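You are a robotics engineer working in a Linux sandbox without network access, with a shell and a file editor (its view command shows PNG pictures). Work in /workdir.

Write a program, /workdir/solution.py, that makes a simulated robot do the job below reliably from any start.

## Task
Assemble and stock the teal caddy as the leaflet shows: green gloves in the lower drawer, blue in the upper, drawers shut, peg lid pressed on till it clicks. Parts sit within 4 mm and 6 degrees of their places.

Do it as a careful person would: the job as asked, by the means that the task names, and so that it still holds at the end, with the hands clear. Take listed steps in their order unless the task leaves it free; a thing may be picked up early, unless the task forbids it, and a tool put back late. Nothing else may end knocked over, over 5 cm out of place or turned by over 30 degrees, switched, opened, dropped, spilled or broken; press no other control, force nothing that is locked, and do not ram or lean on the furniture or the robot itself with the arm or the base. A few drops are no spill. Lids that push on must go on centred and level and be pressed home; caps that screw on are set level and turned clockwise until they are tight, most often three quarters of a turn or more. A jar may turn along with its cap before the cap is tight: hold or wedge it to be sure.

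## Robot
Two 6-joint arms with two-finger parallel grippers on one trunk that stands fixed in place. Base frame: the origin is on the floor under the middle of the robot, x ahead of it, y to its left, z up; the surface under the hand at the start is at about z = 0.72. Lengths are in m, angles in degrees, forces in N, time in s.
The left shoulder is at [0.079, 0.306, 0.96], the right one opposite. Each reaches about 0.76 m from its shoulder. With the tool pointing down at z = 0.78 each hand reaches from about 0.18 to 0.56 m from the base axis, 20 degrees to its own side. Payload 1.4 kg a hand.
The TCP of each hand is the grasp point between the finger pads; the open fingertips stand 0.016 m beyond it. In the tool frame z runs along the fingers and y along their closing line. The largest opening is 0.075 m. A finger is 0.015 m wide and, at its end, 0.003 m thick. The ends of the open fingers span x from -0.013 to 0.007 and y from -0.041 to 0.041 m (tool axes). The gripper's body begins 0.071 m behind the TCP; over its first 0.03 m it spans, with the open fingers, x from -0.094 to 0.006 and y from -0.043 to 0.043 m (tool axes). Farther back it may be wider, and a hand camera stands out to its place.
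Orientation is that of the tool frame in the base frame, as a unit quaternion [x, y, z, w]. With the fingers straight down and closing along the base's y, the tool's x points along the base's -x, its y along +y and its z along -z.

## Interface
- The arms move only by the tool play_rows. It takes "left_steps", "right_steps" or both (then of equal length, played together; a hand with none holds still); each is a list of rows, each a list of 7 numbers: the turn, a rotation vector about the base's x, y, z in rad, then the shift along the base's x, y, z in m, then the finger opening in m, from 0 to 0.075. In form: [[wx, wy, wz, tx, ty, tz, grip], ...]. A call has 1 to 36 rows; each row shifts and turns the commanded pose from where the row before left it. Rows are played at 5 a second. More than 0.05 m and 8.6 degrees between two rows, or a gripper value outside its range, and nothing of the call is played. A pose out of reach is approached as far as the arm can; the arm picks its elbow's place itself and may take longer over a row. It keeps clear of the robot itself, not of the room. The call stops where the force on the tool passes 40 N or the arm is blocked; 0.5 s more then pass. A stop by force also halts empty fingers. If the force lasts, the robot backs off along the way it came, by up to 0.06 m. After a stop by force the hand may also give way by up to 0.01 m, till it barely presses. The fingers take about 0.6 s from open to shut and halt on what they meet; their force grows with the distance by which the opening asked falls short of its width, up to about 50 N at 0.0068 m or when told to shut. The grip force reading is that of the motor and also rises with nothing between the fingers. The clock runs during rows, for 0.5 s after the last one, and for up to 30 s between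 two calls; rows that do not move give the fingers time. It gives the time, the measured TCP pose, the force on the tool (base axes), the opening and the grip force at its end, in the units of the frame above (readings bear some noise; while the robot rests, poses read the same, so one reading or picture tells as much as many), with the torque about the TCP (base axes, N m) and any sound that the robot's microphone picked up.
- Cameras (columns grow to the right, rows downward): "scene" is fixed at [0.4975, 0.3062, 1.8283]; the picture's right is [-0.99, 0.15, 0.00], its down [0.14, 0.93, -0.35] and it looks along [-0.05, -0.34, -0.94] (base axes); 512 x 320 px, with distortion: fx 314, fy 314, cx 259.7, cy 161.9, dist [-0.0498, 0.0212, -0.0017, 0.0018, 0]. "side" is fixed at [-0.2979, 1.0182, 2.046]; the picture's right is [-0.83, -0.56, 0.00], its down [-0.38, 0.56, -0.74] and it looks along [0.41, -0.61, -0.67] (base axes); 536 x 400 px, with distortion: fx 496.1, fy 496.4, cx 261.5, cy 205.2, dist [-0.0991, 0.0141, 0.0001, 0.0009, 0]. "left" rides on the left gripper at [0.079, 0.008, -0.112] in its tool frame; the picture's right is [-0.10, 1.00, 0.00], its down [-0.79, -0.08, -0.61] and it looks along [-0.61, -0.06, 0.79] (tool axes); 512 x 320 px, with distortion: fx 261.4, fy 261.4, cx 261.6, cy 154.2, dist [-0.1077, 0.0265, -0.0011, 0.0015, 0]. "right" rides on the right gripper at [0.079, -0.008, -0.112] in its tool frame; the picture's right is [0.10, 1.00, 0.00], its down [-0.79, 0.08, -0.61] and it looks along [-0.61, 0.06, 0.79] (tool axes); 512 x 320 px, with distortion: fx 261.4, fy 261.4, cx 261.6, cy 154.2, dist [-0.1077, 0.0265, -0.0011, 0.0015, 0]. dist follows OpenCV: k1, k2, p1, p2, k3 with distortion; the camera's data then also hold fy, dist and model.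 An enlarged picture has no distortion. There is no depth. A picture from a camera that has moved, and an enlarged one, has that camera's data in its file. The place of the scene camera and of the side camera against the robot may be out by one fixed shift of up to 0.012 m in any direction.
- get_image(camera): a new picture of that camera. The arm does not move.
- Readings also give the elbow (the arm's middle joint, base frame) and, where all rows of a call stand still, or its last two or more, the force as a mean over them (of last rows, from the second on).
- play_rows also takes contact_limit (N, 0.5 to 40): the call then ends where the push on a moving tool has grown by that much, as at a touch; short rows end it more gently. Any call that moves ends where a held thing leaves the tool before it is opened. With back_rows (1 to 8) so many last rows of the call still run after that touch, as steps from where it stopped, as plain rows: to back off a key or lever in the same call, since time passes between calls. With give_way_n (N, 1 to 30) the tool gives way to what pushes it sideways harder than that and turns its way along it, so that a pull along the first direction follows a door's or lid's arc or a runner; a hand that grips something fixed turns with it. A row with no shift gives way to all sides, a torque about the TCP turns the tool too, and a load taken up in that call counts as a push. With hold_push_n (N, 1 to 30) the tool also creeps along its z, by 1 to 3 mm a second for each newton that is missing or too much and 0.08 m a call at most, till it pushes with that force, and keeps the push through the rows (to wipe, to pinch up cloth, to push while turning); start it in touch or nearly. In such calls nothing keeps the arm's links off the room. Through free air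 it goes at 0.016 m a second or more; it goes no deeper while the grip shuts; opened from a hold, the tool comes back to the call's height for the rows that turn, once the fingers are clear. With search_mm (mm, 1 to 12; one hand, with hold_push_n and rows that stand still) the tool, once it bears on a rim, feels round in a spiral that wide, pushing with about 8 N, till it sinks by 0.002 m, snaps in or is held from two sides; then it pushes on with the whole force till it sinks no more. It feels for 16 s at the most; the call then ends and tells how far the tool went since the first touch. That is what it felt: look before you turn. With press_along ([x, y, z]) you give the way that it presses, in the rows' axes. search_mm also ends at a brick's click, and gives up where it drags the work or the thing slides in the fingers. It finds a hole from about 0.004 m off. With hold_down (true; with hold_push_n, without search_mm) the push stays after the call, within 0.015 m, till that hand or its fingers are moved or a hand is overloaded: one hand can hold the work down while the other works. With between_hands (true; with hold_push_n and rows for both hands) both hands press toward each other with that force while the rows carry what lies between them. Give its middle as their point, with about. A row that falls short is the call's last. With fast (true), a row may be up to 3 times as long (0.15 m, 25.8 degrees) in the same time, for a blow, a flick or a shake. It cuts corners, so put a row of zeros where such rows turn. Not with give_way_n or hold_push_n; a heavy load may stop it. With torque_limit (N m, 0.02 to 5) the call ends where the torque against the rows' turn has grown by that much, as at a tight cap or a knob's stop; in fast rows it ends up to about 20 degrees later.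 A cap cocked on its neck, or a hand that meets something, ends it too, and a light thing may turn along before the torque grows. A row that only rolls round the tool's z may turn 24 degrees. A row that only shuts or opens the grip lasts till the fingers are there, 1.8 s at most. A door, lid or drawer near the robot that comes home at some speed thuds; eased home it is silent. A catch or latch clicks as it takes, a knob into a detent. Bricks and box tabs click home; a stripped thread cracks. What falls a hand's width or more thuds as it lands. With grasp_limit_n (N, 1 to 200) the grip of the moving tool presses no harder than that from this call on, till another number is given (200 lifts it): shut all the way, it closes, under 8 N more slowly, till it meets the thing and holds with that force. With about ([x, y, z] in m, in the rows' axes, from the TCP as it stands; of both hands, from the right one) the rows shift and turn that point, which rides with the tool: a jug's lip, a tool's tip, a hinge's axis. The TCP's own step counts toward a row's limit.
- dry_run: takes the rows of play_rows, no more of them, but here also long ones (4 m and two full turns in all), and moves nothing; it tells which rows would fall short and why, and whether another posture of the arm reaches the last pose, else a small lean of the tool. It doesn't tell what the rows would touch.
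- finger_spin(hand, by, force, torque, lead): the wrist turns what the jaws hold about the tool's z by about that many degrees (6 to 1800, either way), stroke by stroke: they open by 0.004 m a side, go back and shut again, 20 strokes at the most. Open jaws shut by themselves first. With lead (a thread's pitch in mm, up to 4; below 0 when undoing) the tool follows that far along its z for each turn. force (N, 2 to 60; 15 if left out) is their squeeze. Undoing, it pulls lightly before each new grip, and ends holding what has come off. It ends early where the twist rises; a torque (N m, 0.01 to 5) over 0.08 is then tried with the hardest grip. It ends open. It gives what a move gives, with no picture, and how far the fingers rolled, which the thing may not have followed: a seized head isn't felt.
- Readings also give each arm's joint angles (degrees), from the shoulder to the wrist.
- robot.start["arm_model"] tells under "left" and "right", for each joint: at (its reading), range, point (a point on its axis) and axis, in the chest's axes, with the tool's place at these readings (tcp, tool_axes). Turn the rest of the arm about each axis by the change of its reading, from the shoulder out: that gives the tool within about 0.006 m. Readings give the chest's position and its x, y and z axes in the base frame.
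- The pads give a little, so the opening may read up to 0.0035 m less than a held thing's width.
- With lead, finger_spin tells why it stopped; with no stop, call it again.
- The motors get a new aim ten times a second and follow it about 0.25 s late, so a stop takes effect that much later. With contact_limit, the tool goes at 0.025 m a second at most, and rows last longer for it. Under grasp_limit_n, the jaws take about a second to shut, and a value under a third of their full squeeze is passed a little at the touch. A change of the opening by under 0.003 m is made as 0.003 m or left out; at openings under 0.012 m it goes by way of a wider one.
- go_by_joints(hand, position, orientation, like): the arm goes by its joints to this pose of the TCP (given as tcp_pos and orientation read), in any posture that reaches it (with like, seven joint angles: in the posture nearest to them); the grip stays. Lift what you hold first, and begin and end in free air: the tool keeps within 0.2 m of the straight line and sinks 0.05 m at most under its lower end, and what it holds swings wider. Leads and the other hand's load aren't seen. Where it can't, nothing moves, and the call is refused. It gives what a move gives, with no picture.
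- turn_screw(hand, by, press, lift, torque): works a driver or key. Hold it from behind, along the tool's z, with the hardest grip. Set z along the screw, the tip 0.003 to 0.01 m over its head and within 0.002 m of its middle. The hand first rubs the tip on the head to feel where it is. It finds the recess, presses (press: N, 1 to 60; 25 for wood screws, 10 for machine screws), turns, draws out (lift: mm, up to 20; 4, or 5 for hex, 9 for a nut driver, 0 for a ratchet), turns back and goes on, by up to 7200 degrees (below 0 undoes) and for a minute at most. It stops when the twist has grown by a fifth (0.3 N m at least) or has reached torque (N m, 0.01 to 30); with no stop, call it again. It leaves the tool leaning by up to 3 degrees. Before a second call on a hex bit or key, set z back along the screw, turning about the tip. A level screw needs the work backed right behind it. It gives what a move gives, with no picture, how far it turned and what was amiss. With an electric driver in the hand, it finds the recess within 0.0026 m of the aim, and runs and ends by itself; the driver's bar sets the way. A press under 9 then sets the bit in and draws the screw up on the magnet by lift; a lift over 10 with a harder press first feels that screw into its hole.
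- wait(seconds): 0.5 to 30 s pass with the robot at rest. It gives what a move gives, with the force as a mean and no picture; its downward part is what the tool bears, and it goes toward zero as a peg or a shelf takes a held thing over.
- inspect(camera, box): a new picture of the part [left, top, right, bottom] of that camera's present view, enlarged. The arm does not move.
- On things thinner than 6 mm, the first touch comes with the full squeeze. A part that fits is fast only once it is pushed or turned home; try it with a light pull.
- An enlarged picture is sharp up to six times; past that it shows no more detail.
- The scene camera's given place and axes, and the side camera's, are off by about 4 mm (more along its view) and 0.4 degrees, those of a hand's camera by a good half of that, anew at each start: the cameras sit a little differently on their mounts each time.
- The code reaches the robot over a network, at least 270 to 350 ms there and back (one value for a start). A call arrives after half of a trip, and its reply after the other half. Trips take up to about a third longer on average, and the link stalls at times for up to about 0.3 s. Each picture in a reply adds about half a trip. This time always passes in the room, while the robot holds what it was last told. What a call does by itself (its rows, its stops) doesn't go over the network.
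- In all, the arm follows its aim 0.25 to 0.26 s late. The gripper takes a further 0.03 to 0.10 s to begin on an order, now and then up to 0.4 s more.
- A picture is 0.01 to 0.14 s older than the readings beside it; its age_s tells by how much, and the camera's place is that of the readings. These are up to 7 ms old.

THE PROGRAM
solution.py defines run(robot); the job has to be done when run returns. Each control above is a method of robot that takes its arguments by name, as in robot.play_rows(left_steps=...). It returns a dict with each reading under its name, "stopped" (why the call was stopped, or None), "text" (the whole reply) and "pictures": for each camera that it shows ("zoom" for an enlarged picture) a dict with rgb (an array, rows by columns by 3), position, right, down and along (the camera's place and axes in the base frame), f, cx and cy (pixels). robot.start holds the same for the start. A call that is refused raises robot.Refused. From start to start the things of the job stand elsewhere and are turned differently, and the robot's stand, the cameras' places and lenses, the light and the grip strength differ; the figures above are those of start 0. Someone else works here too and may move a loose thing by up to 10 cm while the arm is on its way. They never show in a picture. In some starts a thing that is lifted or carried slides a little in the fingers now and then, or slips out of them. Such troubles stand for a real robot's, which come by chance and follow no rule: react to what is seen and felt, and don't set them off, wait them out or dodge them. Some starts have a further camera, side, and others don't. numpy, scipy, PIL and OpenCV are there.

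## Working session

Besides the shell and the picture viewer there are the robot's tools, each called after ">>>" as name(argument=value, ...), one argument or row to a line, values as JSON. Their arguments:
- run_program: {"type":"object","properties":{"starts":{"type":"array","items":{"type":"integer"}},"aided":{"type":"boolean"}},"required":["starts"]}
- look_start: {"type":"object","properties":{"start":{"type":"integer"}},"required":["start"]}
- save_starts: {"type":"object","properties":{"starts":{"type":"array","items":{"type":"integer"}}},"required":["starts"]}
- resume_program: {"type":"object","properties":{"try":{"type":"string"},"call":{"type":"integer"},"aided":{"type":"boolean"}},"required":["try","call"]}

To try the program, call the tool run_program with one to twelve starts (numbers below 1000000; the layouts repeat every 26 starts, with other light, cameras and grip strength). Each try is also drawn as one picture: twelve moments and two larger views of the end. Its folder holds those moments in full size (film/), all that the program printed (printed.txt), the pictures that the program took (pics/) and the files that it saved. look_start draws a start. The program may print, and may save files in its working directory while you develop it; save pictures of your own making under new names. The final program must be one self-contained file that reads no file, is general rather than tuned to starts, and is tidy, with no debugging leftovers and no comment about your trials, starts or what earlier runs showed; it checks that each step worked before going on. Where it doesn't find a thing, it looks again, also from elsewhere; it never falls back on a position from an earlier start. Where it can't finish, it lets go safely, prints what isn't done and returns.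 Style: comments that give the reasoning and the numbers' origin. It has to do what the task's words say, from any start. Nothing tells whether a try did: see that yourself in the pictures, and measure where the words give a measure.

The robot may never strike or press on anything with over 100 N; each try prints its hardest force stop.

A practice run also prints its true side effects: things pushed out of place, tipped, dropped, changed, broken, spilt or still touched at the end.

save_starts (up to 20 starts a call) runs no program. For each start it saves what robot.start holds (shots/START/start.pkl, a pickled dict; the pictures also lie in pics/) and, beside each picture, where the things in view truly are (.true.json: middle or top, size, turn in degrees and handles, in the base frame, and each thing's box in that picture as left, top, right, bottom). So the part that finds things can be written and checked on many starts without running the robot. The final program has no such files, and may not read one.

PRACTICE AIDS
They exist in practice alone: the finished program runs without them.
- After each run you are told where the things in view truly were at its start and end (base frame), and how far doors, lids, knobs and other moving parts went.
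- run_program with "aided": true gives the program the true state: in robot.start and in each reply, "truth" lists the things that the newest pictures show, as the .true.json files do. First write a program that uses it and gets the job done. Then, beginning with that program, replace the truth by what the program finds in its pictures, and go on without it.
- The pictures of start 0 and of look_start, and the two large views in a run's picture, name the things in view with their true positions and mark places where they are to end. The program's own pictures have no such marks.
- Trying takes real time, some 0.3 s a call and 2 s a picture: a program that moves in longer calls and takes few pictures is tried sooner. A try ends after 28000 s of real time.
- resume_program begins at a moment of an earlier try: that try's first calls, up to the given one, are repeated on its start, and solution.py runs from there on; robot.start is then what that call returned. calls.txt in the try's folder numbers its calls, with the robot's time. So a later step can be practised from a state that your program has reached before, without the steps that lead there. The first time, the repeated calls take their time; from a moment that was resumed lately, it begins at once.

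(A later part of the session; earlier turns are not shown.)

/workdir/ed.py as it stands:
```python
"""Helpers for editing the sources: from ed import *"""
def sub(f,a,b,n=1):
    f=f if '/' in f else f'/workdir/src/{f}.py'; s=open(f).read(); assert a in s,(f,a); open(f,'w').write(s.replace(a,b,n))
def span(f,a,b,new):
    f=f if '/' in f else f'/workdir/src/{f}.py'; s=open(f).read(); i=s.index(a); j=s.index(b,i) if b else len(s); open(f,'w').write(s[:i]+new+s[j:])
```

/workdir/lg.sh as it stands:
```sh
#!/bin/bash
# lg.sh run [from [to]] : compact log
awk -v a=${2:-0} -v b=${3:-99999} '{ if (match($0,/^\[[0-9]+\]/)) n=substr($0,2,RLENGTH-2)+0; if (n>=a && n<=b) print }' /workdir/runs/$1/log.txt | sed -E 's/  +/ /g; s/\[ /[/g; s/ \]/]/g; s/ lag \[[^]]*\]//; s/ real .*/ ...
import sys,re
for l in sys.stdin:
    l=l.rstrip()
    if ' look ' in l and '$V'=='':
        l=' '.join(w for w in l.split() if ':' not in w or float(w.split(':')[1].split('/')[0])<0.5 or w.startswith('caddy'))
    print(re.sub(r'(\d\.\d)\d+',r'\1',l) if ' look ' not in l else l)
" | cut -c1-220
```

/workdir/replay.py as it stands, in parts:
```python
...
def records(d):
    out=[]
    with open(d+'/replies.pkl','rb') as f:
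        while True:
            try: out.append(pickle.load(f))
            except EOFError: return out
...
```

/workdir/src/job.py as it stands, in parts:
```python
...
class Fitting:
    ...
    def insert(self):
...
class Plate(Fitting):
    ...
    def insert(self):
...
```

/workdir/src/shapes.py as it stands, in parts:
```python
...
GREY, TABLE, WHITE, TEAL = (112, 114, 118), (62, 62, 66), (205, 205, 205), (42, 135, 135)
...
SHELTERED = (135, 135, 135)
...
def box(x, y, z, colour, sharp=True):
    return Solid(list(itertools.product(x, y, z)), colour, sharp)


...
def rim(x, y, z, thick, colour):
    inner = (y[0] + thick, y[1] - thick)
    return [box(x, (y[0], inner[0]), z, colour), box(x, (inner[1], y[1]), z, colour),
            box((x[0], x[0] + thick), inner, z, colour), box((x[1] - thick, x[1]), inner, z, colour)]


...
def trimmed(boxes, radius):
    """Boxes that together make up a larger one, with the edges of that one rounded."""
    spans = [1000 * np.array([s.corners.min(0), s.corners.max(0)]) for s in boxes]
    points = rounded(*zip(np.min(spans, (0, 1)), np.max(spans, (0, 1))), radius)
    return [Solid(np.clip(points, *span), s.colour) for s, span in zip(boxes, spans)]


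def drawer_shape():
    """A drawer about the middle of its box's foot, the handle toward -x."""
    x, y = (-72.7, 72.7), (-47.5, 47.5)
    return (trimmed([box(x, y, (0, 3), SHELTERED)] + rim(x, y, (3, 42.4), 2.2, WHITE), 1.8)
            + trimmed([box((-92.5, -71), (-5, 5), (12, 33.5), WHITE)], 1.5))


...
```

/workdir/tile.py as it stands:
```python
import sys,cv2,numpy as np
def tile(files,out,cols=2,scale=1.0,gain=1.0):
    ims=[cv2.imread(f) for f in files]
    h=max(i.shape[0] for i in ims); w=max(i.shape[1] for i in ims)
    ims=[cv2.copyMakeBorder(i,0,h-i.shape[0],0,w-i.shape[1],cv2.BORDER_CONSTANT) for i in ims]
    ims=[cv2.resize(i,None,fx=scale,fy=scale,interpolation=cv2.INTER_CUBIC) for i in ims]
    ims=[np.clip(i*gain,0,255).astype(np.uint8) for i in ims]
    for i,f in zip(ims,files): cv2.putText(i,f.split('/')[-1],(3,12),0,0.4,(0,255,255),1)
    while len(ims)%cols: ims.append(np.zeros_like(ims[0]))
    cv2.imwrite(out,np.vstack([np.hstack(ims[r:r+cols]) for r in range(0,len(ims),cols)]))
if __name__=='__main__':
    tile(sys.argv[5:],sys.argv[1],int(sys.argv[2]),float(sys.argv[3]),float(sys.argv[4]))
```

```bash
cd /workdir; python3 - <<'E'
from ed import *
sub('shapes',"""    return (trimmed([box(x, y, (0, 3), SHELTERED)] + rim(x, y, (3, 42.4), 2.2, WHITE), 1.8)
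""","""    return (trimmed(rim(x, y, (0, 42.4), 2.2, WHITE), 1.8) + [box((-70.5, 70.5), (-45.3, 45.3), (0, 3), SHELTERED)]
""")
E
cat /tmp/g1.py; cat sf.py; V=1 ./lg.sh 028_start104 190 260
```

```text
import sys; sys.path.insert(0,'/workdir')
from sf import *
LL=[l for l in looks('028_start104') if l['call']==215]
L,pp,scene,n,T,h=views(LL,'drawer',10,True)[0]
ims=[draw(ns,pp[1],[n],scene,2.4,1.5,7)]
for d in 0,1,1.6,2.5:
    for sel in [0],[1],[0,1]:
        s,c,m=score([(L,[pp[i] for i in sel],scene,n,T@turn(y=d),h)],SHAPES['drawer']); print(d,sel,round(s,2),c,tw(T,n.local))
ims.append(cv2.resize(np.clip(pp[1].raw['rgb'][:,:,::-1]*1.5,0,255).astype(np.uint8),None,fx=2.4,fy=2.4,interpolation=cv2.INTER_CUBIC))
montage([i[180:700,200:1000] for i in ims],'/workdir/v/g1.png',2)
"""Shape fitting on recorded looks."""
from off import *
def looks(*dirs):
    out=[]
    for d in dirs:
        with open(f'/workdir/runs/{d}/looks.pkl','rb') as f:
            while True:
                try: L=pickle.load(f)
                except EOFError: break
                L['run']=d; out.append(L)
    return out
def views(LL,kind,least=40,held=None):
    V=[]
    for L in LL:
        if L['name']=='survey': continue
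        scene=[Node(T,None,SHAPES[k]) for k,T,h in L['things']]+[Node(T,None,hand_shape(o)) for T,o in L['hands']]
        pics=[Picture(dict(p,rgb=cv2.imdecode(p['rgb'],1)),Node(p['pose'])) for p in L['pics']]
        for n,(k,T,h) in zip(scene,L['things']):
            if k==kind and held in (None,h):
                pp=[p for p in pics if p.shows(n) and Outline(p,n,scene).clear.sum()>=least]
                if pp: V.append((L,pp,scene,n,T,h))
    return V
def score(V,solids,kind=None):
    tot=cnt=0; moves=[]
    for L,pp,scene,n,T,h in V:
        b=Belief(); n.local=T; n.solids=solids
        b.add(n,spreads(2,1) if h else spreads([1.5,1.5,0.5],[0.3,0.3,1]))
        for p in pp: b.add(p.node,spreads(1e-4,1e-5))
        b.fit(pp,[n],scene,(5,3))
        for o in b.outlines(pp,[n],scene):
            o.measure(3); g,w=o.match(1.2); tot+=np.minimum(w[o.clear]/0.5,1).sum(); cnt+=o.clear.sum()
        moves.append(tw(T,n.local))
    return tot/cnt,cnt,np.array(moves)
def descend(V,f,P,steps,rounds=2):
    best=score(V,f(**P))[0]; print(P,round(best,3))
    for r in range(rounds):
        for k,d in steps.items():
            for sgn in 1,-1:
                moved=False
                while True:
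                    Q=dict(P); Q[k]=round(P[k]+sgn*d/(1+r),2); s=score(V,f(**Q))[0]
                    if s<=best+0.001: break
                    P,best,moved=Q,s,True
                if moved: break
        print(P,round(best,3),flush=True)
    return P
def sheet(V,solids,out,picks,scale=1.5):
    ims=[]
    for i in picks:
        L,pp,scene,n,T,h=V[i]; score([V[i]],solids); im=draw(ns,pp[-1],[n],scene,scale); cv2.putText(im,str(L['call']),(3,14),0,.5,(0,255,255)); ims.append(im)
    montage(ims,'/workdir/v/'+out)
[190] r tcp [541.4 -80.0 770.4] F [-1.1, 0.6, 0.8] op 13.0
[191] r tcp [542.5 -79.4 807.2] F [-0.7, -0.2, -2.1] op 13.0
[193] look right hand:0.72/173 caddy:0.85/636 lid:0.88/40 long:0.90/54 short:0.86/39 short:0.82/49 short:0.83/19
[193] done the front left divider [0.5 -0.2 0.5 0.0 0.2 0.4] 0.8/49 off [13 4 -1] tilt 0
[193] checkpoint the lower drawer
[193] plan the lower drawer left 1.1 turn 0.0 last 0.0 at [-96. 0. 29.] azimuth 0 tilt 25
[193] route top 960.0 ease 1.0
[194] r tcp [199.1 -448.0 959.7] F [0.4, 0.1, 0.4] op 13.0
[194] route top 994.7 ease 1.0
[195] l tcp [199.6 449.7 961.] F [0.9, -0.2, -0.2] op 75.0
[195] route top 960.4 ease 1.0
[196] r tcp [428.0 -166.1 925.8] F [-0.3, 0.4, 0.2] op 13.0
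[197] look right hand:0.77/173 caddy:0.85/193 green:0.73/11 drawer:0.34/36 blue:0.80/22 tape:0.86/50 long:0.88/30 short:0.85/24
[197] watch 0.9 0.9 [430.5 -166.6 926.2]
[197] route top 961.0 ease 1.0
[198] l tcp [539.2 144.9 800.0] F [0.6, 0.8, 0.3] op 27.6
[199] look left hand:0.80/160 caddy:0.71/185 drawer:0.85/97 drawer:0.69/130
[200] l tcp [538.8 147.2 773.1] F [-0.8, 0.0, 0.2] op 27.6
[201] look left hand:0.81/161 caddy:0.80/121 drawer:0.65/84 drawer:0.69/132 blue:0.42/20
[202] l tcp [539.7 146.1 754.5] F [-3.8, 1.2, 0.7] op 27.6
[203] l tcp [539.0 146.5 753.1] F [-1.9, 0.4, 0.8] op 9.3
[203] route top 895.3 ease 1.0
[204] l tcp [337.9 25.4 791.2] F [0.5, -1.1, 0.7] op 9.3
[206] look left hand:0.83/136 caddy:0.82/295 red:0.80/30 green:0.90/64 drawer:0.67/108 blue:0.89/98 tape:0.82/74 lid:0.76/48 brown:0.49/13 short:0.69/9 short:0.89/31 drawer:0.54/338
[206] at [-161.1 3.0 18.9 0.6 4.4 -0.2] in hand [-0.5 -0.0 2.4 -0.1 -0.9 -0.0] off [11 3 0] tilt 6
[207] l tcp [339.4 24.9 768.0] F [0.0, 0.3, -0.4] op 9.3
[209] look left hand:0.83/142 caddy:0.81/233 red:0.80/27 green:0.72/40 drawer:0.77/86 blue:0.86/126 tape:0.88/94 lid:0.76/48 short:0.86/29 drawer:0.60/352
[209] at [-156.5 3.3 0.1 0.3 2.8 0.5] in hand [0.0 -0.0 3.0 -0.1 -1.4 -0.1] off [11 4 -1] tilt 5
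[210] l tcp [344.3 26.3 765.5] F [-1.5, 1.7, 0.1] op 9.3
[212] look left hand:0.83/141 caddy:0.83/210 red:0.83/28 green:0.72/31 drawer:0.74/86 blue:0.82/133 tape:0.91/110 lid:0.74/44 short:0.86/30 drawer:0.60/352
[212] at [-152.3 0.4 -0.2 0.2 2.2 -0.1] in hand [0.2 -0.1 2.5 -0.1 -1.2 -0.2] off [11 5 0] tilt 4
[213] l tcp [345.0 24.2 765.5] F [1.4, -2.2, -1.4] op 9.3
[215] look left hand:0.83/142 caddy:0.84/206 red:0.81/28 green:0.76/28 drawer:0.72/87 blue:0.81/134 tape:0.93/116 lid:0.71/44 short:0.86/30 drawer:0.60/360
[215] at [-150.9 -0.3 0.5 -0.1 1.7 0.1] in hand [0.1 -0.1 2.9 -0.2 -1.3 -0.2] off [10 5 -1] tilt 3
[216] l tcp [351.0 25.1 767.9] F [-4.3, 1.1, 0.8] op 9.3
[218] look left hand:0.83/141 caddy:0.83/225 red:0.84/27 green:0.70/26 drawer:0.79/88 blue:0.83/134 tape:0.94/117 lid:0.80/47 short:0.88/35 drawer:0.59/348
[218] at [-147.5 -1.3 -0.1 0.2 3.1 -0.1] in hand [0.1 -0.1 2.3 -0.2 -1.1 -0.3] off [11 4 -1] tilt 5
[219] l tcp [341.8 25.2 767.7] F [0.7, -1.6, -0.8] op 9.3
[221] look left hand:0.83/142 caddy:0.82/230 red:0.84/30 green:0.69/32 drawer:0.75/86 blue:0.85/126 tape:0.94/107 lid:0.69/47 short:0.85/29 drawer:0.58/353
[221] at [-154.6 0.1 0.0 0.0 2.8 0.0] in hand [-0.1 -0.2 3.2 -0.2 -1.4 -0.3] off [11 4 -1] tilt 5
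[222] l tcp [343.5 26.6 766.5] F [0.1, 0.9, 0.3] op 9.3
[224] look left hand:0.83/142 caddy:0.82/220 red:0.82/30 green:0.67/32 drawer:0.72/85 blue:0.87/128 tape:0.95/113 lid:0.75/44 short:0.86/30 drawer:0.59/359
[224] at [-153.4 0.3 0.7 0.2 2.3 -0.1] in hand [-0. -0.2 2.9 -0.2 -1.2 -0.3] off [11 4 -1] tilt 4
[225] l tcp [351.0 26.8 768.1] F [-4.8, 2.4, 2.7] op 9.3
[227] look left hand:0.82/142 caddy:0.82/224 red:0.85/29 green:0.69/21 drawer:0.77/88 blue:0.86/131 tape:0.95/113 lid:0.79/49 short:0.87/33 drawer:0.58/346
[227] at [-150.2 -2.7 -0.2 0.3 3.3 -0.8] in hand [0.2 -0.3 2.3 -0.2 -1.1 -0.3] off [11 4 -1] tilt 5
[228] l tcp [344.0 27.4 767.8] F [1.5, -1.5, -0.3] op 9.3
[230] look left hand:0.83/142 caddy:0.82/243 red:0.83/27 green:0.82/28 drawer:0.77/91 blue:0.88/122 tape:0.92/99 lid:0.71/48 short:0.86/30 drawer:0.59/350
[230] at [-154.3 3.1 0.2 -0.1 2.7 0.5] in hand [-0.2 -0.3 3.5 -0.2 -1.4 -0.3] off [10 5 -1] tilt 4
[231] l tcp [347.4 25.1 766.9] F [-0.7, 0.8, 0.0] op 9.3
[233] look left hand:0.83/144 caddy:0.81/220 red:0.81/29 green:0.70/23 drawer:0.75/84 blue:0.87/128 tape:0.95/121 lid:0.77/44 short:0.86/30 drawer:0.54/364
[233] at [-150.6 -2.8 2.9 -0.4 1.7 -0.3] in hand [-0.0 -0.3 3.3 -0.2 -1.4 -0.3] off [11 4 -1] tilt 4
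[234] l tcp [347.5 27.3 767.1] F [-0.3, 0.0, -0.3] op 9.3
[236] look left hand:0.82/143 caddy:0.81/224 red:0.82/28 green:0.81/23 drawer:0.75/84 blue:0.88/127 tape:0.95/109 lid:0.83/46 short:0.86/30 drawer:0.56/359
[236] at [-151.7 -0.1 1.7 0.0 2.2 0.0] in hand [-0.0 -0.4 3.1 -0.2 -1.3 -0.3] off [11 5 0] tilt 4
[237] l tcp [354.7 27.1 767.1] F [-2.3, 0.9, 1.6] op 9.3
[239] look left hand:0.84/142 caddy:0.82/238 red:0.82/26 green:0.80/16 drawer:0.79/91 blue:0.85/132 tape:0.94/116 lid:0.78/49 short:0.88/36 drawer:0.61/342
[239] at [-147.5 -1.1 -0.1 0.4 3.1 0.0] in hand [0.2 -0.4 1.9 -0.2 -1.0 -0.3] off [10 4 0] tilt 4
[240] l tcp [345.7 27.6 766.9] F [0.3, 0.3, -0.2] op 9.3
[242] look left hand:0.82/138 caddy:0.81/238 red:0.83/29 green:0.80/23 drawer:0.76/88 blue:0.87/124 tape:0.95/99 lid:0.70/45 short:0.86/29 drawer:0.60/346
[242] at [-154.3 1.2 0.1 -0.0 2.9 0.1] in hand [-0.3 -0.4 2.4 -0.2 -1.0 -0.3] off [11 4 0] tilt 4
[243] l tcp [347.6 28.7 765.1] F [2.0, -2.3, 0.3] op 9.3
[245] look left hand:0.82/140 caddy:0.81/229 red:0.82/28 green:0.77/24 drawer:0.76/86 blue:0.87/126 tape:0.94/107 lid:0.73/42 short:0.86/29 drawer:0.61/347
[245] at [-152.9 0.7 0.3 0. 2.0 0.1] in hand [-0.0 -0.4 2.5 -0.2 -1.2 -0.3] off [11 5 -1] tilt 4
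[246] l tcp [348.5 27.4 765.4] F [-2.8, 3.8, 0.3] op 9.3
[248] look left hand:0.83/139 caddy:0.80/223 red:0.80/28 green:0.79/20 drawer:0.74/84 blue:0.84/129 tape:0.96/119 lid:0.75/44 short:0.86/30 drawer:0.61/351
[248] at [-151.7 -0.9 0.5 0.0 2.1 -0.1] in hand [0.1 -0.4 2.5 -0.2 -1.1 -0.3] off [11 5 -1] tilt 4
[249] l tcp [354.9 28.0 767.1] F [-3.7, 2.0, 1.6] op 9.3
[251] look left hand:0.84/139 caddy:0.81/228 red:0.84/27 green:0.79/15 drawer:0.81/89 blue:0.86/134 tape:0.96/112 lid:0.78/49 short:0.88/32 drawer:0.61/347
[251] at [-150. -2.3 -0.3 0.4 3.0 -0.4] in hand [0.0 -0.4 2.5 -0.1 -1.2 -0.3] off [11 4 0] tilt 4
[252] l tcp [343.0 28.6 758.7] F [2.9, -3.6, -1.4] op 9.3
[252] TROUBLE the lower drawer does not go into the tower
[252] checkpoint trouble
[253] r tcp [428.6 -166.5 925.3] F [-0.4, 0.8, -0.3] op 20.1
[253] route top 960.0 ease 1.0
[254] l tcp [197.9 448.6 958.9] F [-0.2, -1.0, -0.6] op 9.3
[254] route top 960.4 ease 1.0
[255] r tcp [198.4 -448.2 958.6] F [1.3, -0.3, -0.1] op 20.1
```

```bash
cd /workdir; V=1 ./lg.sh 028_start110 | cut -c1-200 | head -150; ls runs/028_start110/*.jpg | tr '\n' ' ' | sed 's#runs/028_start110/##g'
```

```text
[0] route top 962.6 ease 1.0
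[1] l tcp [199.6 450.4 960.2] F [0.4, -0.1, 0.8] op 75.0
[1] route top 967.8 ease 1.0
[2] r tcp [199.6 -450.9 960.3] F [0.0, -0.4, 0.1] op 75.0
[7] found caddy 0.7 [670.2 -112.3] 0.0
[7] found red 0.7 [532.6 -352.6] 0.0
[7] found green 0.6 [484.3 233.7] 0.0
[7] found yellow 0.7 [446.5 -366.7] 0.0
[7] found purple 0.8 [446.5 -437.7] 0.0
[7] found blue 0.6 [483.8 137.7] 0.0
[7] found tape 0.8 [459.1 56.8] 0.0
[7] found drawer 0.6 [683.7 100.6] 0.0
[7] found pink 0.7 [532.9 -434.5] 0.0
[7] found drawer 0.5 [684.3 228.6] 0.0
[7] found lid 0.6 [681.9 -408.8] 0.0
[7] found brown 0.7 [447.1 -301.6] 0.0
[7] left lid 0.2 1.6
[7] found long 0.8 [677.2 -307.3] 0.0
[7] left long 0.4 5.1
[7] found short 0.8 [507.6 -165.2] 0.0
[7] found short 0.8 [505.7 -207.4] 0.0
[7] found short 0.8 [506.5 -250.1] 0.0
[7] left long 0.3 4.0
[7] route top 979.0 ease 1.0
[8] l tcp [431.7 81.3 953.6] F [-0.4, 0.2, -0.3] op 75.0
[9] look left hand:0.69/127 caddy:0.32/215 green:0.90/38 blue:0.74/38 tape:0.90/48 drawer:0.77/52 drawer:0.76/19 lid:0.37/31 long:0.34/18 short:0.08/20 short:0.56/23 short:0.17/15
[9] route top 944.4 ease 1.0
[10] l tcp [476.1 33.2 924.8] F [0.2, 0.8, 1.2] op 75.0
[11] look left hand:0.57/166 caddy:0.27/212 red:0.32/27 yellow:0.19/20 purple:0.02/34 drawer:0.77/78 pink:0.10/28 drawer:0.72/28 brown:0.33/44 short:0.65/18 short:0.06/17 short:0.16/12
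[11] route top 924.1 ease 1.0
[12] l tcp [527.3 105.5 915.7] F [-1.0, -1.2, -0.8] op 75.0
[13] look left hand:0.67/175 caddy:0.32/190 drawer:0.74/77 drawer:0.76/76
[13] route top 919.3 ease 1.0
[14] l tcp [434.0 -7.1 912.8] F [-0.8, 1.9, -0.2] op 75.0
[15] look left hand:0.75/135 caddy:0.28/192 red:0.40/25 green:0.22/40 blue:0.35/44 tape:0.38/40 drawer:0.27/35 drawer:0.23/64 lid:0.25/42 brown:0.02/10 long:0.15/17 short:0.19/18 short:0.12/20 short:0
[15] route top 970.2 ease 1.0
[16] l tcp [199.2 449.5 958.4] F [0.5, -1.2, 0.8] op 75.0
[16] route top 974.8 ease 1.0
[17] r tcp [453.6 -275.6 955.1] F [-1.5, -0.4, -0.5] op 75.0
[18] look right hand:0.70/126 caddy:0.74/220 red:0.77/48 yellow:0.78/32 purple:0.83/77 tape:0.40/11 drawer:0.29/16 pink:0.72/70 drawer:0.60/12 lid:0.78/21 brown:0.86/56 long:0.67/24 short:0.79/19 shor
[18] route top 952.8 ease 1.0
[19] r tcp [487.3 -230.9 921.6] F [0.7, -0.3, -0.4] op 75.0
[20] look right hand:0.83/126 caddy:0.79/271 green:0.30/33 blue:0.82/32 tape:0.74/62 drawer:0.56/10 lid:0.49/34 long:0.89/32 short:0.85/23 short:0.84/21 short:0.66/10
[20] route top 921.9 ease 1.0
[21] r tcp [515.8 -302.6 913.6] F [1.7, 0.6, 1.1] op 75.0
[22] look right hand:0.68/174 caddy:0.75/174 red:0.80/35 pink:0.63/65 lid:0.64/37 long:0.83/31
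[22] route top 914.0 ease 1.0
[23] r tcp [464.3 -189.7 916.3] F [-2.1, 0.5, -0.4] op 75.0
[24] look right hand:0.79/125 caddy:0.71/202 red:0.90/58 yellow:0.64/10 tape:0.62/58 drawer:0.28/20 pink:0.77/64 drawer:0.42/33 lid:0.59/31 short:0.84/23 short:0.86/25 short:0.85/23
[24] checkpoint the long divider
[24] slide right [658.1 -116.1] -0.6 to [638.1 -132.1] -18.0 at 0.0 tilt 50.0
[24] route top 917.8 ease 1.0
[25] r tcp [660.1 -89.8 867.2] F [-1.3, -0.3, 0.3] op 21.3
[26] look right hand:0.77/182 caddy:0.71/274 long:0.50/13
[27] r tcp [656.4 -92.1 838.7] F [0.7, 0.1, -0.3] op 21.3
[28] look right hand:0.77/182 caddy:0.80/278 long:0.43/12
[29] r tcp [658.5 -91.9 820.8] F [4.5, 2.1, 0.7] op 21.3
[30] r tcp [658.1 -92.3 819.3] F [-0.9, -0.5, 0.5] op 2.6
[31] r tcp [640.5 -101.6 821.1] F [2.2, 2.3, 0.4] op 2.6
[32] r tcp [639.2 -103.7 819.9] F [1.7, 1.3, 0.1] op 2.6
[33] r tcp [639.2 -105.8 820.0] F [2.3, 2.4, 0.8] op 2.6
[34] r tcp [638.8 -104.2 820.6] F [4.5, 2.5, 0.8] op 2.6
[35] look right hand:0.64/177 caddy:0.87/271 long:0.56/18
[35] caddy [0.5 2.7 0.0 0.0 -0.0 0.4] guess [0.0 0.7 1.2 0.1 -0.2 0.2] [(646, -129, 777, -90.0, 0)]
[36] r tcp [646.1 -104.4 818.9] F [-0.7, -0.8, -0.4] op 2.6
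[37] r tcp [647.6 -106.4 819.0] F [0.4, -0.2, -0.8] op 2.6
[38] r tcp [647.7 -106.2 819.0] F [-2.7, -1.5, -0.5] op 2.6
[39] look right hand:0.63/162 caddy:0.87/254 long:0.60/27
[39] caddy [-0.6 0.9 -0.0 0.0 0.0 0.5] guess [0.2 -0.2 -0.2 -0.2 0.6 -0.1] [(647, -131, 777, -107.0, 0)]
[40] r tcp [648.5 -106.0 819.2] F [0.7, 1.0, 0.7] op 12.6
[41] r tcp [648.2 -106.7 849.0] F [1.3, 0.1, -1.0] op 12.6
[42] look right hand:0.75/181 caddy:0.80/273 lid:0.82/18 long:0.50/37
[42] slid [0.8 1.4 -0.0 0.0 0.0 0.7] [(646, -131, 776, -107.0, 0)]
[42] plan the long divider right 0.7 turn 0.0 last 0.0 at [-55. 0. 55.] azimuth 0 tilt 40
[42] route top 963.1 ease 1.0
[43] r tcp [200.5 -449.4 961.1] F [0.5, -0.7, -0.4] op 12.6
[43] route top 1021.4 ease 0.7
[44] l tcp [407.3 -59.5 1020.2] F [-0.4, 0.9, -1.0] op 75.0
[45] look left hand:0.63/177 caddy:0.39/213 red:0.14/31 yellow:0.12/24 purple:0.26/44 drawer:0.05/31 pink:0.12/34 lid:0.14/37 brown:0.02/41 long:0.20/12 short:0.05/16 short:0.22/18 short:0.15/15
[45] watch 0.8 0.8 [406.2 -59.1 1019.7]
[45] route top 961.1 ease 1.0
[46] r tcp [610.0 -310.1 828.2] F [0.5, 1.2, 0.1] op 21.6
[47] look right hand:0.74/182 caddy:0.92/214 lid:0.64/69 long:0.88/41
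[48] r tcp [604.9 -311.1 798.3] F [-1.1, -0.3, 0.9] op 21.6
[49] look right hand:0.73/182 caddy:0.91/247 red:0.54/65 lid:0.79/58 long:0.81/30
[50] r tcp [604.6 -310.2 777.8] F [-1.7, -1.2, 0.4] op 21.6
[51] r tcp [607.0 -310.5 780.0] F [-0.8, 0.5, -0.5] op 21.6
[52] r tcp [607.3 -311.0 779.9] F [-0.7, 0.4, 0.9] op 3.1
[52] route top 910.9 ease -0.3
[53] r tcp [604.5 -241.5 851.3] F [8.9, -0.3, -0.3] op 3.1
[55] look right hand:0.64/174 caddy:0.41/454 green:0.41/19 blue:0.85/26 tape:0.75/72 short:0.80/35 short:0.57/72 lid:0.25/56 short:0.14/26 long:0.43/182
[55] TROUBLE the long is not where it was
[55] checkpoint trouble
[56] l tcp [408.0 -61.5 1019.7] F [0.1, 0.6, -0.7] op 75.0
[56] route top 1021.1 ease 0.7
[57] l tcp [200.3 451.2 958.4] F [1.4, -0.1, 0.9] op 75.0
[57] route top 971.3 ease -0.4
[58] r tcp [199.3 -447.0 959.4] F [0.6, -1.4, 0.2] op 3.1
[62] lost green 0.6 7.1
[62] lost drawer 0.6 7.1
[62] found green 0.6 [475.5 230.9] 0.0
[62] found drawer 0.6 [673.4 96.8] 0.0
[62] route top 1021.6 ease 0.7
[63] l tcp [408.4 -58.1 1018.6] F [-1.4, 1.3, -1.3] op 75.0
[64] look left hand:0.61/177 caddy:0.42/220 red:0.05/31 yellow:0.07/31 purple:0.21/46 pink:0.04/34 drawer:0.04/10 lid:0.13/43 brown:0.05/41 short:0.15/16 short:0.20/18 short:0.03/15 drawer:0.18/31
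[64] watch 0.9 0.8 [407.8 -58.2 1018.5]
[64] route top 972.8 ease -0.2
[65] r tcp [605.4 -241.6 852.7] F [8.8, -1.9, -1.0] op 3.1
[67] look right hand:0.65/174 caddy:0.46/445 blue:0.82/26 tape:0.75/71 short:0.89/31 short:0.61/70 green:0.79/18 lid:0.18/56 short:0.10/26 long:0.44/188
[67] TROUBLE the long is not where it was
[67] checkpoint trouble
[68] l tcp [408.9 -59.8 1018.3] F [-0.8, 1.4, -1.5] op 75.0
[68] route top 1020.1 ease 0.7
[69] l tcp [199.3 452.0 958.8] F [1.6, -0.3, 0.5] op 75.0
[69] route top 971.5 ease -0.3
[70] r tcp [201. -450.1 961.6] F [0.6, -0.8, -0.9] op 3.1
[74] route top 1021.6 ease 0.7
[75] l tcp [407.4 -58.0 1019.8] F [-1.7, 1.6, -1.6] op 75.0
[76] look left hand:0.62/177 caddy:0.40/221 red:0.08/31 yellow:0.07/24 purple:0.25/44 pink:0.05/34 drawer:0.12/11 lid:0.12/42 brown:0.03/41 short:0.03/17 short:0.25/18 short:0.08/15 drawer:0.16/31
[76] watch 0.8 0.8 [406.5 -57.7 1019.7]
[76] route top 974.3 ease -0.3
[77] r tcp [605.9 -240.7 856.5] F [7.2, -0.3, 0.7] op 3.1
[79] look right hand:0.66/174 caddy:0.46/425 blue:0.83/26 tape:0.74/71 short:0.89/31 short:0.61/70 green:0.80/19 lid:0.19/56 short:0.10/24 long:0.52/187
[79] at [-6.9 1.2 63.0 0.4 -1.7 -0.4] in hand [8.7 0.1 11.0 -0.0 -1.3 0.1] off [-7 1 -9] tilt 1
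[80] r tcp [609.7 -235.0 860.2] F [1.3, -0.5, -0.5] op 3.1
[82] look right hand:0.60/190 caddy:0.47/451 blue:0.79/24 tape:0.82/71 short:0.64/46 short:0.55/82 green:0.78/19 lid:0.20/56 short:0.06/22 long:0.63/187
[82] at [-4.5 -0.4 64.0 -0.5 0.5 0.0] in hand [9.4 0.1 11.2 -0.0 -1.7 0.1] off [-6 2 -10] tilt 4
[83] r tcp [610.2 -233.2 859.2] F [-0.7, 0.6, -0.1] op 3.1
[85] look right hand:0.60/191 caddy:0.48/461 blue:0.80/25 tape:0.81/69 short:0.62/49 short:0.52/84 green:0.79/19 lid:0.18/56 short:0.05/20 long:0.63/188
[85] at [-3.0 -0.4 62.4 -0.7 1.0 0.0] in hand [9.5 0.2 11.5 -0.0 -1.8 0.1] off [-6 1 -10] tilt 4
[86] r tcp [608.2 -233.6 853.5] F [-4.8, 0.7, -1.4] op 3.1
[88] look right hand:0.58/195 caddy:0.47/466 blue:0.85/23 tape:0.79/72 short:0.57/56 short:0.52/90 green:0.76/19 lid:0.18/60 short:0.07/24 long:0.64/189
[88] at [-3.8 3.4 56.1 0.4 1.5 -0.3] in hand [9.1 0.2 12.3 0.0 -2.0 0.1] off [-5 1 -10] tilt 5
[89] r tcp [612.1 -235.9 858.2] F [-6.2, 0.5, -1.2] op 3.1
[91] look right hand:0.58/195 caddy:0.45/472 blue:0.80/23 tape:0.78/70 short:0.59/49 short:0.50/84 green:0.76/19 lid:0.13/57 short:0.06/22 long:0.65/191
[91] TROUBLE the caddy is not where it was
[91] checkpoint trouble
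[92] l tcp [407.5 -59.4 1020.3] F [-0.1, 1.4, -1.9] op 75.0
[92] route top 1021.6 ease 0.7
[93] l tcp [200.9 450.9 960.3] F [0.4, -0.2, 0.0] op 75.0
[93] route top 978.3 ease -0.7
[94] r tcp [597.4 -237.1 872.6] F [4.6, -0.1, 0.3] op 3.1 stopped in row 8 (right hand): the force on the tool passed its limit at 40 N (the readings are from after the stop); the commanded pose is no
[94] TROUBLE the right arm was stopped: stopped in row 8 (right hand): the force on the tool passed its limit at 40 N (the readings are from after the stop); the commanded pose is now the measured one
[94] checkpoint trouble
[94] route top 981.6 ease -0.7
[95] r tcp [599.4 -236.8 880.5] F [-1.3, 0.3, -1.3] op 3.1 stopped in row 6 (right hand): the force on the tool passed its limit at 40 N (the readings are from after the stop); the commanded pose is n
[95] TROUBLE the right arm was stopped: stopped in row 6 (right hand): the force on the tool passed its limit at 40 N (the readings are from after the stop); the commanded pose is now the measured one
[95] checkpoint trouble
[95] TROUBLE the long divider could not be fitted
[95] checkpoint end
o007_survey.jpg o009_left.jpg o011_left.jpg o013_left.jpg o015_left.jpg o018_right.jpg o020_right.jpg o022_right.jpg o024_right.jpg o026_right.jpg o028_right.jpg o035_right.jpg o039_right.jpg o042_right.jpg o045_left.jpg o047_right.jpg o049_right.jpg o055_right.jpg o062_survey.jpg o064_left.jpg o067_right.jpg o074_survey.jpg o076_left.jpg o079_right.jpg o082_right.jpg o085_right.jpg o088_right.jpg o091_right.jpg 
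```

```bash
cd /workdir; python3 tile.py v/a1.png 2 1 1 runs/028_start110/o009_left.jpg runs/028_start110/o011_left.jpg runs/028_start110/o013_left.jpg runs/028_start110/o015_left.jpg; cat replay.py off.py
```

```text
"""replay.py rundir [prof] : runs the present solution.py on the recorded replies"""
import sys,os,pickle,cv2,glob

def records(d):
    out=[]
    with open(d+'/replies.pkl','rb') as f:
        while True:
            try: out.append(pickle.load(f))
            except EOFError: return out
class Replay:
    class Refused(Exception): pass
    def __init__(s,d):
        s.d=d; s.rec=records(d)
        files=[f for f in sorted(glob.glob(d+'/pics/*.png'),key=lambda f:int(os.path.basename(f).split('_')[0])) if not os.path.basename(f).startswith('000')]
        taken=[r[0] for r in s.rec if r[1] in('get_image','inspect')]
        s.files=dict(zip(taken[::-1],files[::-1]))
        s.start=s.fill(s.rec.pop(0))
    def fill(s,rec):
        n,name,kw,r=rec
        for c,p in r['pictures'].items():
            f=s.files.get(n,f'{s.d}/pics/000_{c}.png')
            if os.path.exists(f): p['rgb']=cv2.imread(f)[:,:,::-1].copy()
        return r
    def __getattr__(s,name):
        def call(**kw):
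            # skips surplus moves, repeats missing ones
            if name in('get_image','inspect'):
                while s.rec and s.rec[0][1]!=name: s.last=s.rec.pop(0)
            elif s.rec and s.rec[0][1]!=name: return s.fill(s.last)
            if not s.rec: raise SystemExit
            rec=s.rec.pop(0)
            if name=='play_rows': s.last=rec
            return s.fill(rec)
        return call
if __name__=='__main__':
    d=os.path.abspath(sys.argv[1])
    ns={'__name__':'sol'}; exec(compile(open('/workdir/solution.py').read(),'/workdir/solution.py','exec'),ns)
    os.makedirs('/tmp/rp',exist_ok=True); os.chdir('/tmp/rp'); [os.remove(f) for f in glob.glob('*')]
    r=Replay(d)
    if 'prof' in sys.argv:
        import cProfile,pstats
        ns['DEV'].show=False
        pr=cProfile.Profile()
        try: pr.runcall(ns['run'],r)
        except SystemExit: pass
        pstats.Stats(pr).sort_stats('cumtime').print_stats(32)
    else: ns['run'](r)
"""Offline: a Job with things at their true places for a stand (planner tests)."""
import sys; sys.path.insert(0,'/workdir')
from dev import *
import types
ns={'__name__':'sol'}; exec(compile(open('/workdir/solution.py').read(),'/workdir/solution.py','exec'),ns)
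os.makedirs('/tmp/rp',exist_ok=True); os.chdir('/tmp/rp')
ns['note']=lambda *a,out=False: print(*[f'{x:.2f}' if isinstance(x,(float,np.floating)) else x for x in a])
globals().update({k:v for k,v in ns.items() if k[:2]!='__'})
STANDS={0:(620,-260),1:(620,-310),2:(670,-360),5:(620,-210),6:(670,-310),7:(670,-210),12:(570,-210),13:(620,-360),18:(570,-260)}
LAY=dict(caddy=[(-5,193)],long=[(0,0)],short=[(-165,56),(-165,98),(-165,140)],drawer=[(5,403),(5,530)],green=[(-190,535)],blue=[(-190,440)],tape=[(-215,360)],
         pink=[(-140,-125)],red=[(-140,-45)],brown=[(-225,5)],yellow=[(-225,-60)],purple=[(-225,-130)],lid=[(5,-100)])
def make_job(n):
    start=pickle.load(open(f'/workdir/shots/{n}/start.pkl','rb'))
    job=Job(types.SimpleNamespace(start=start)); x0,y0=STANDS[n]
    P=lambda x,y: shift(x0+x,y0+y,724)
    job.tray.local=P(-90,205); lay={k:list(v) for k,v in LAY.items()}
    for t in list(job.missing):
        t.local=P(*lay[t.kind].pop()); job.things.append(t); job.missing.remove(t)
        if t.kind+'_holder' in SHAPES:
            h=job.new(t.kind+'_holder'); h.local=t.local.copy(); job.things.append(h)
    return job
```

View /workdir/v/a1.png

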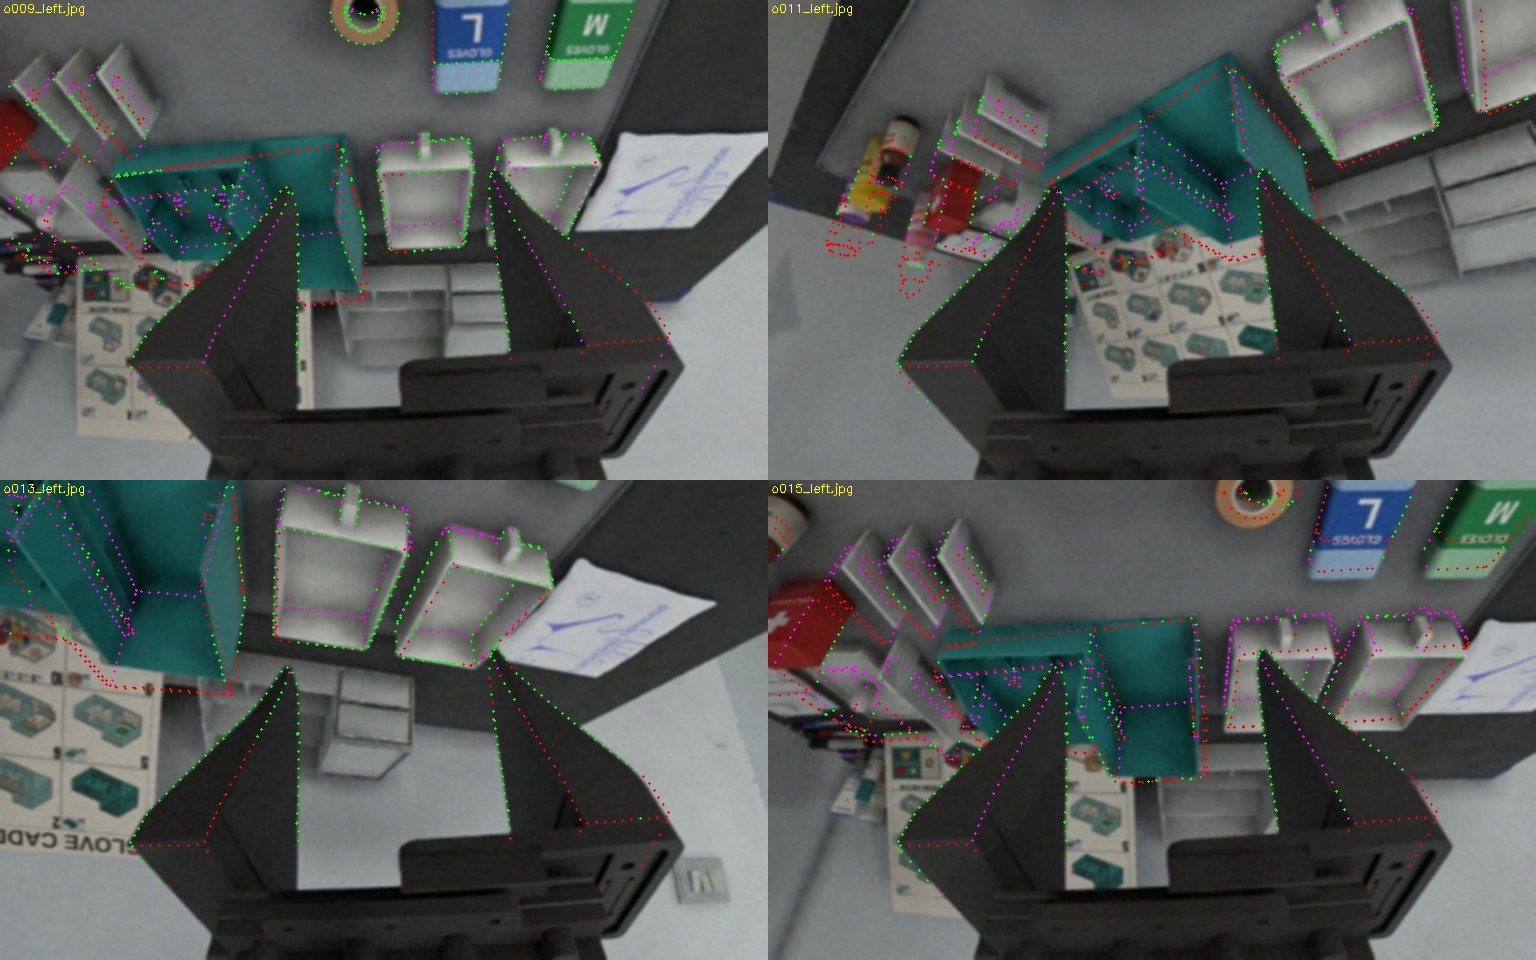

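```bash
cd /workdir; grep -h checkpoint runs/028_start104/log.txt | cut -c1-330; python3 - <<'E'
import sys; sys.path.insert(0,'/workdir')
from replay import records
import numpy as np
for run in '028_start110','028_start104':
    R=records('runs/'+run)
    for n,name,kw,r in R:
        if name=='play_rows' and 'right_steps' in kw and r['right_joint angles'][3]<32: print(run[-3:],n,r['right_joint angles'][3],r['right_ft_force'],r['clock'],end=' | ')
    print(R[-1][3].get('clock'))
E
```

```text
[26] checkpoint the long divider real 139 s, cpu 38 s {'play_rows': array([ 11.  ,  67.23, 173.  ]), 'get_image': array([ 9.  , 10.88,  0.  ]), 'inspect': array([6.  , 6.13, 0.  ])}
[70] checkpoint the back divider real 275 s, cpu 49 s {'play_rows': array([ 37.  , 170.01, 409.  ]), 'get_image': array([22.  , 27.23,  0.  ]), 'inspect': array([11. , 12.9,  0. ])}
[117] checkpoint the front right divider real 437 s, cpu 58 s {'play_rows': array([ 64.  , 296.59, 703.  ]), 'get_image': array([36.  , 45.31,  0.  ]), 'inspect': array([17.  , 21.13,  0.  ])}
[164] checkpoint the front left divider real 546 s, cpu 68 s {'play_rows': array([ 90.  , 372.14, 929.  ]), 'get_image': array([50.  , 60.91,  0.  ]), 'inspect': array([24.  , 29.47,  0.  ])}
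[193] checkpoint the lower drawer real 635 s, cpu 74 s {'play_rows': array([ 104. ,  431.5, 1058. ]), 'get_image': array([59. , 73.1,  0. ]), 'inspect': array([30.  , 40.95,  0.  ])}
[252] checkpoint trouble real 844 s, cpu 91 s {'play_rows': array([ 128. ,  561.9, 1271. ]), 'get_image': array([ 78.  , 105.05,   0.  ]), 'inspect': array([46.  , 71.06,  0.  ])}
[309] checkpoint trouble real 1062 s, cpu 111 s {'play_rows': array([ 148.  ,  696.74, 1463.  ]), 'get_image': array([ 94.  , 131.93,   0.  ]), 'inspect': array([ 67.  , 106.97,   0.  ])}
[378] checkpoint trouble real 1322 s, cpu 136 s {'play_rows': array([ 172.  ,  856.41, 1660.  ]), 'get_image': array([114.  , 163.92,   0.  ]), 'inspect': array([ 92.  , 151.62,   0.  ])}
[450] checkpoint trouble real 1586 s, cpu 163 s {'play_rows': array([ 197.  , 1015.92, 1859.  ]), 'get_image': array([135.  , 195.95,   0.  ]), 'inspect': array([118.  , 197.06,   0.  ])}
[507] checkpoint trouble real 1798 s, cpu 182 s {'play_rows': array([ 217. , 1153.4, 2054. ]), 'get_image': array([151. , 218.5,   0. ]), 'inspect': array([139.  , 231.25,   0.  ])}
[507] checkpoint end real 1798 s, cpu 182 s {'play_rows': array([ 217. , 1153.4, 2054. ]), 'get_image': array([151. , 218.5,   0. ]), 'inspect': array([139.  , 231.25,   0.  ])}
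110 89 28.7 [-6.2, 0.5, -1.2] 240.9 | 110 94 29.0 [4.6, -0.1, 0.3] 254.1 | 110 95 28.3 [-1.3, 0.3, -1.3] 256.3 | 256.3
937.9
```

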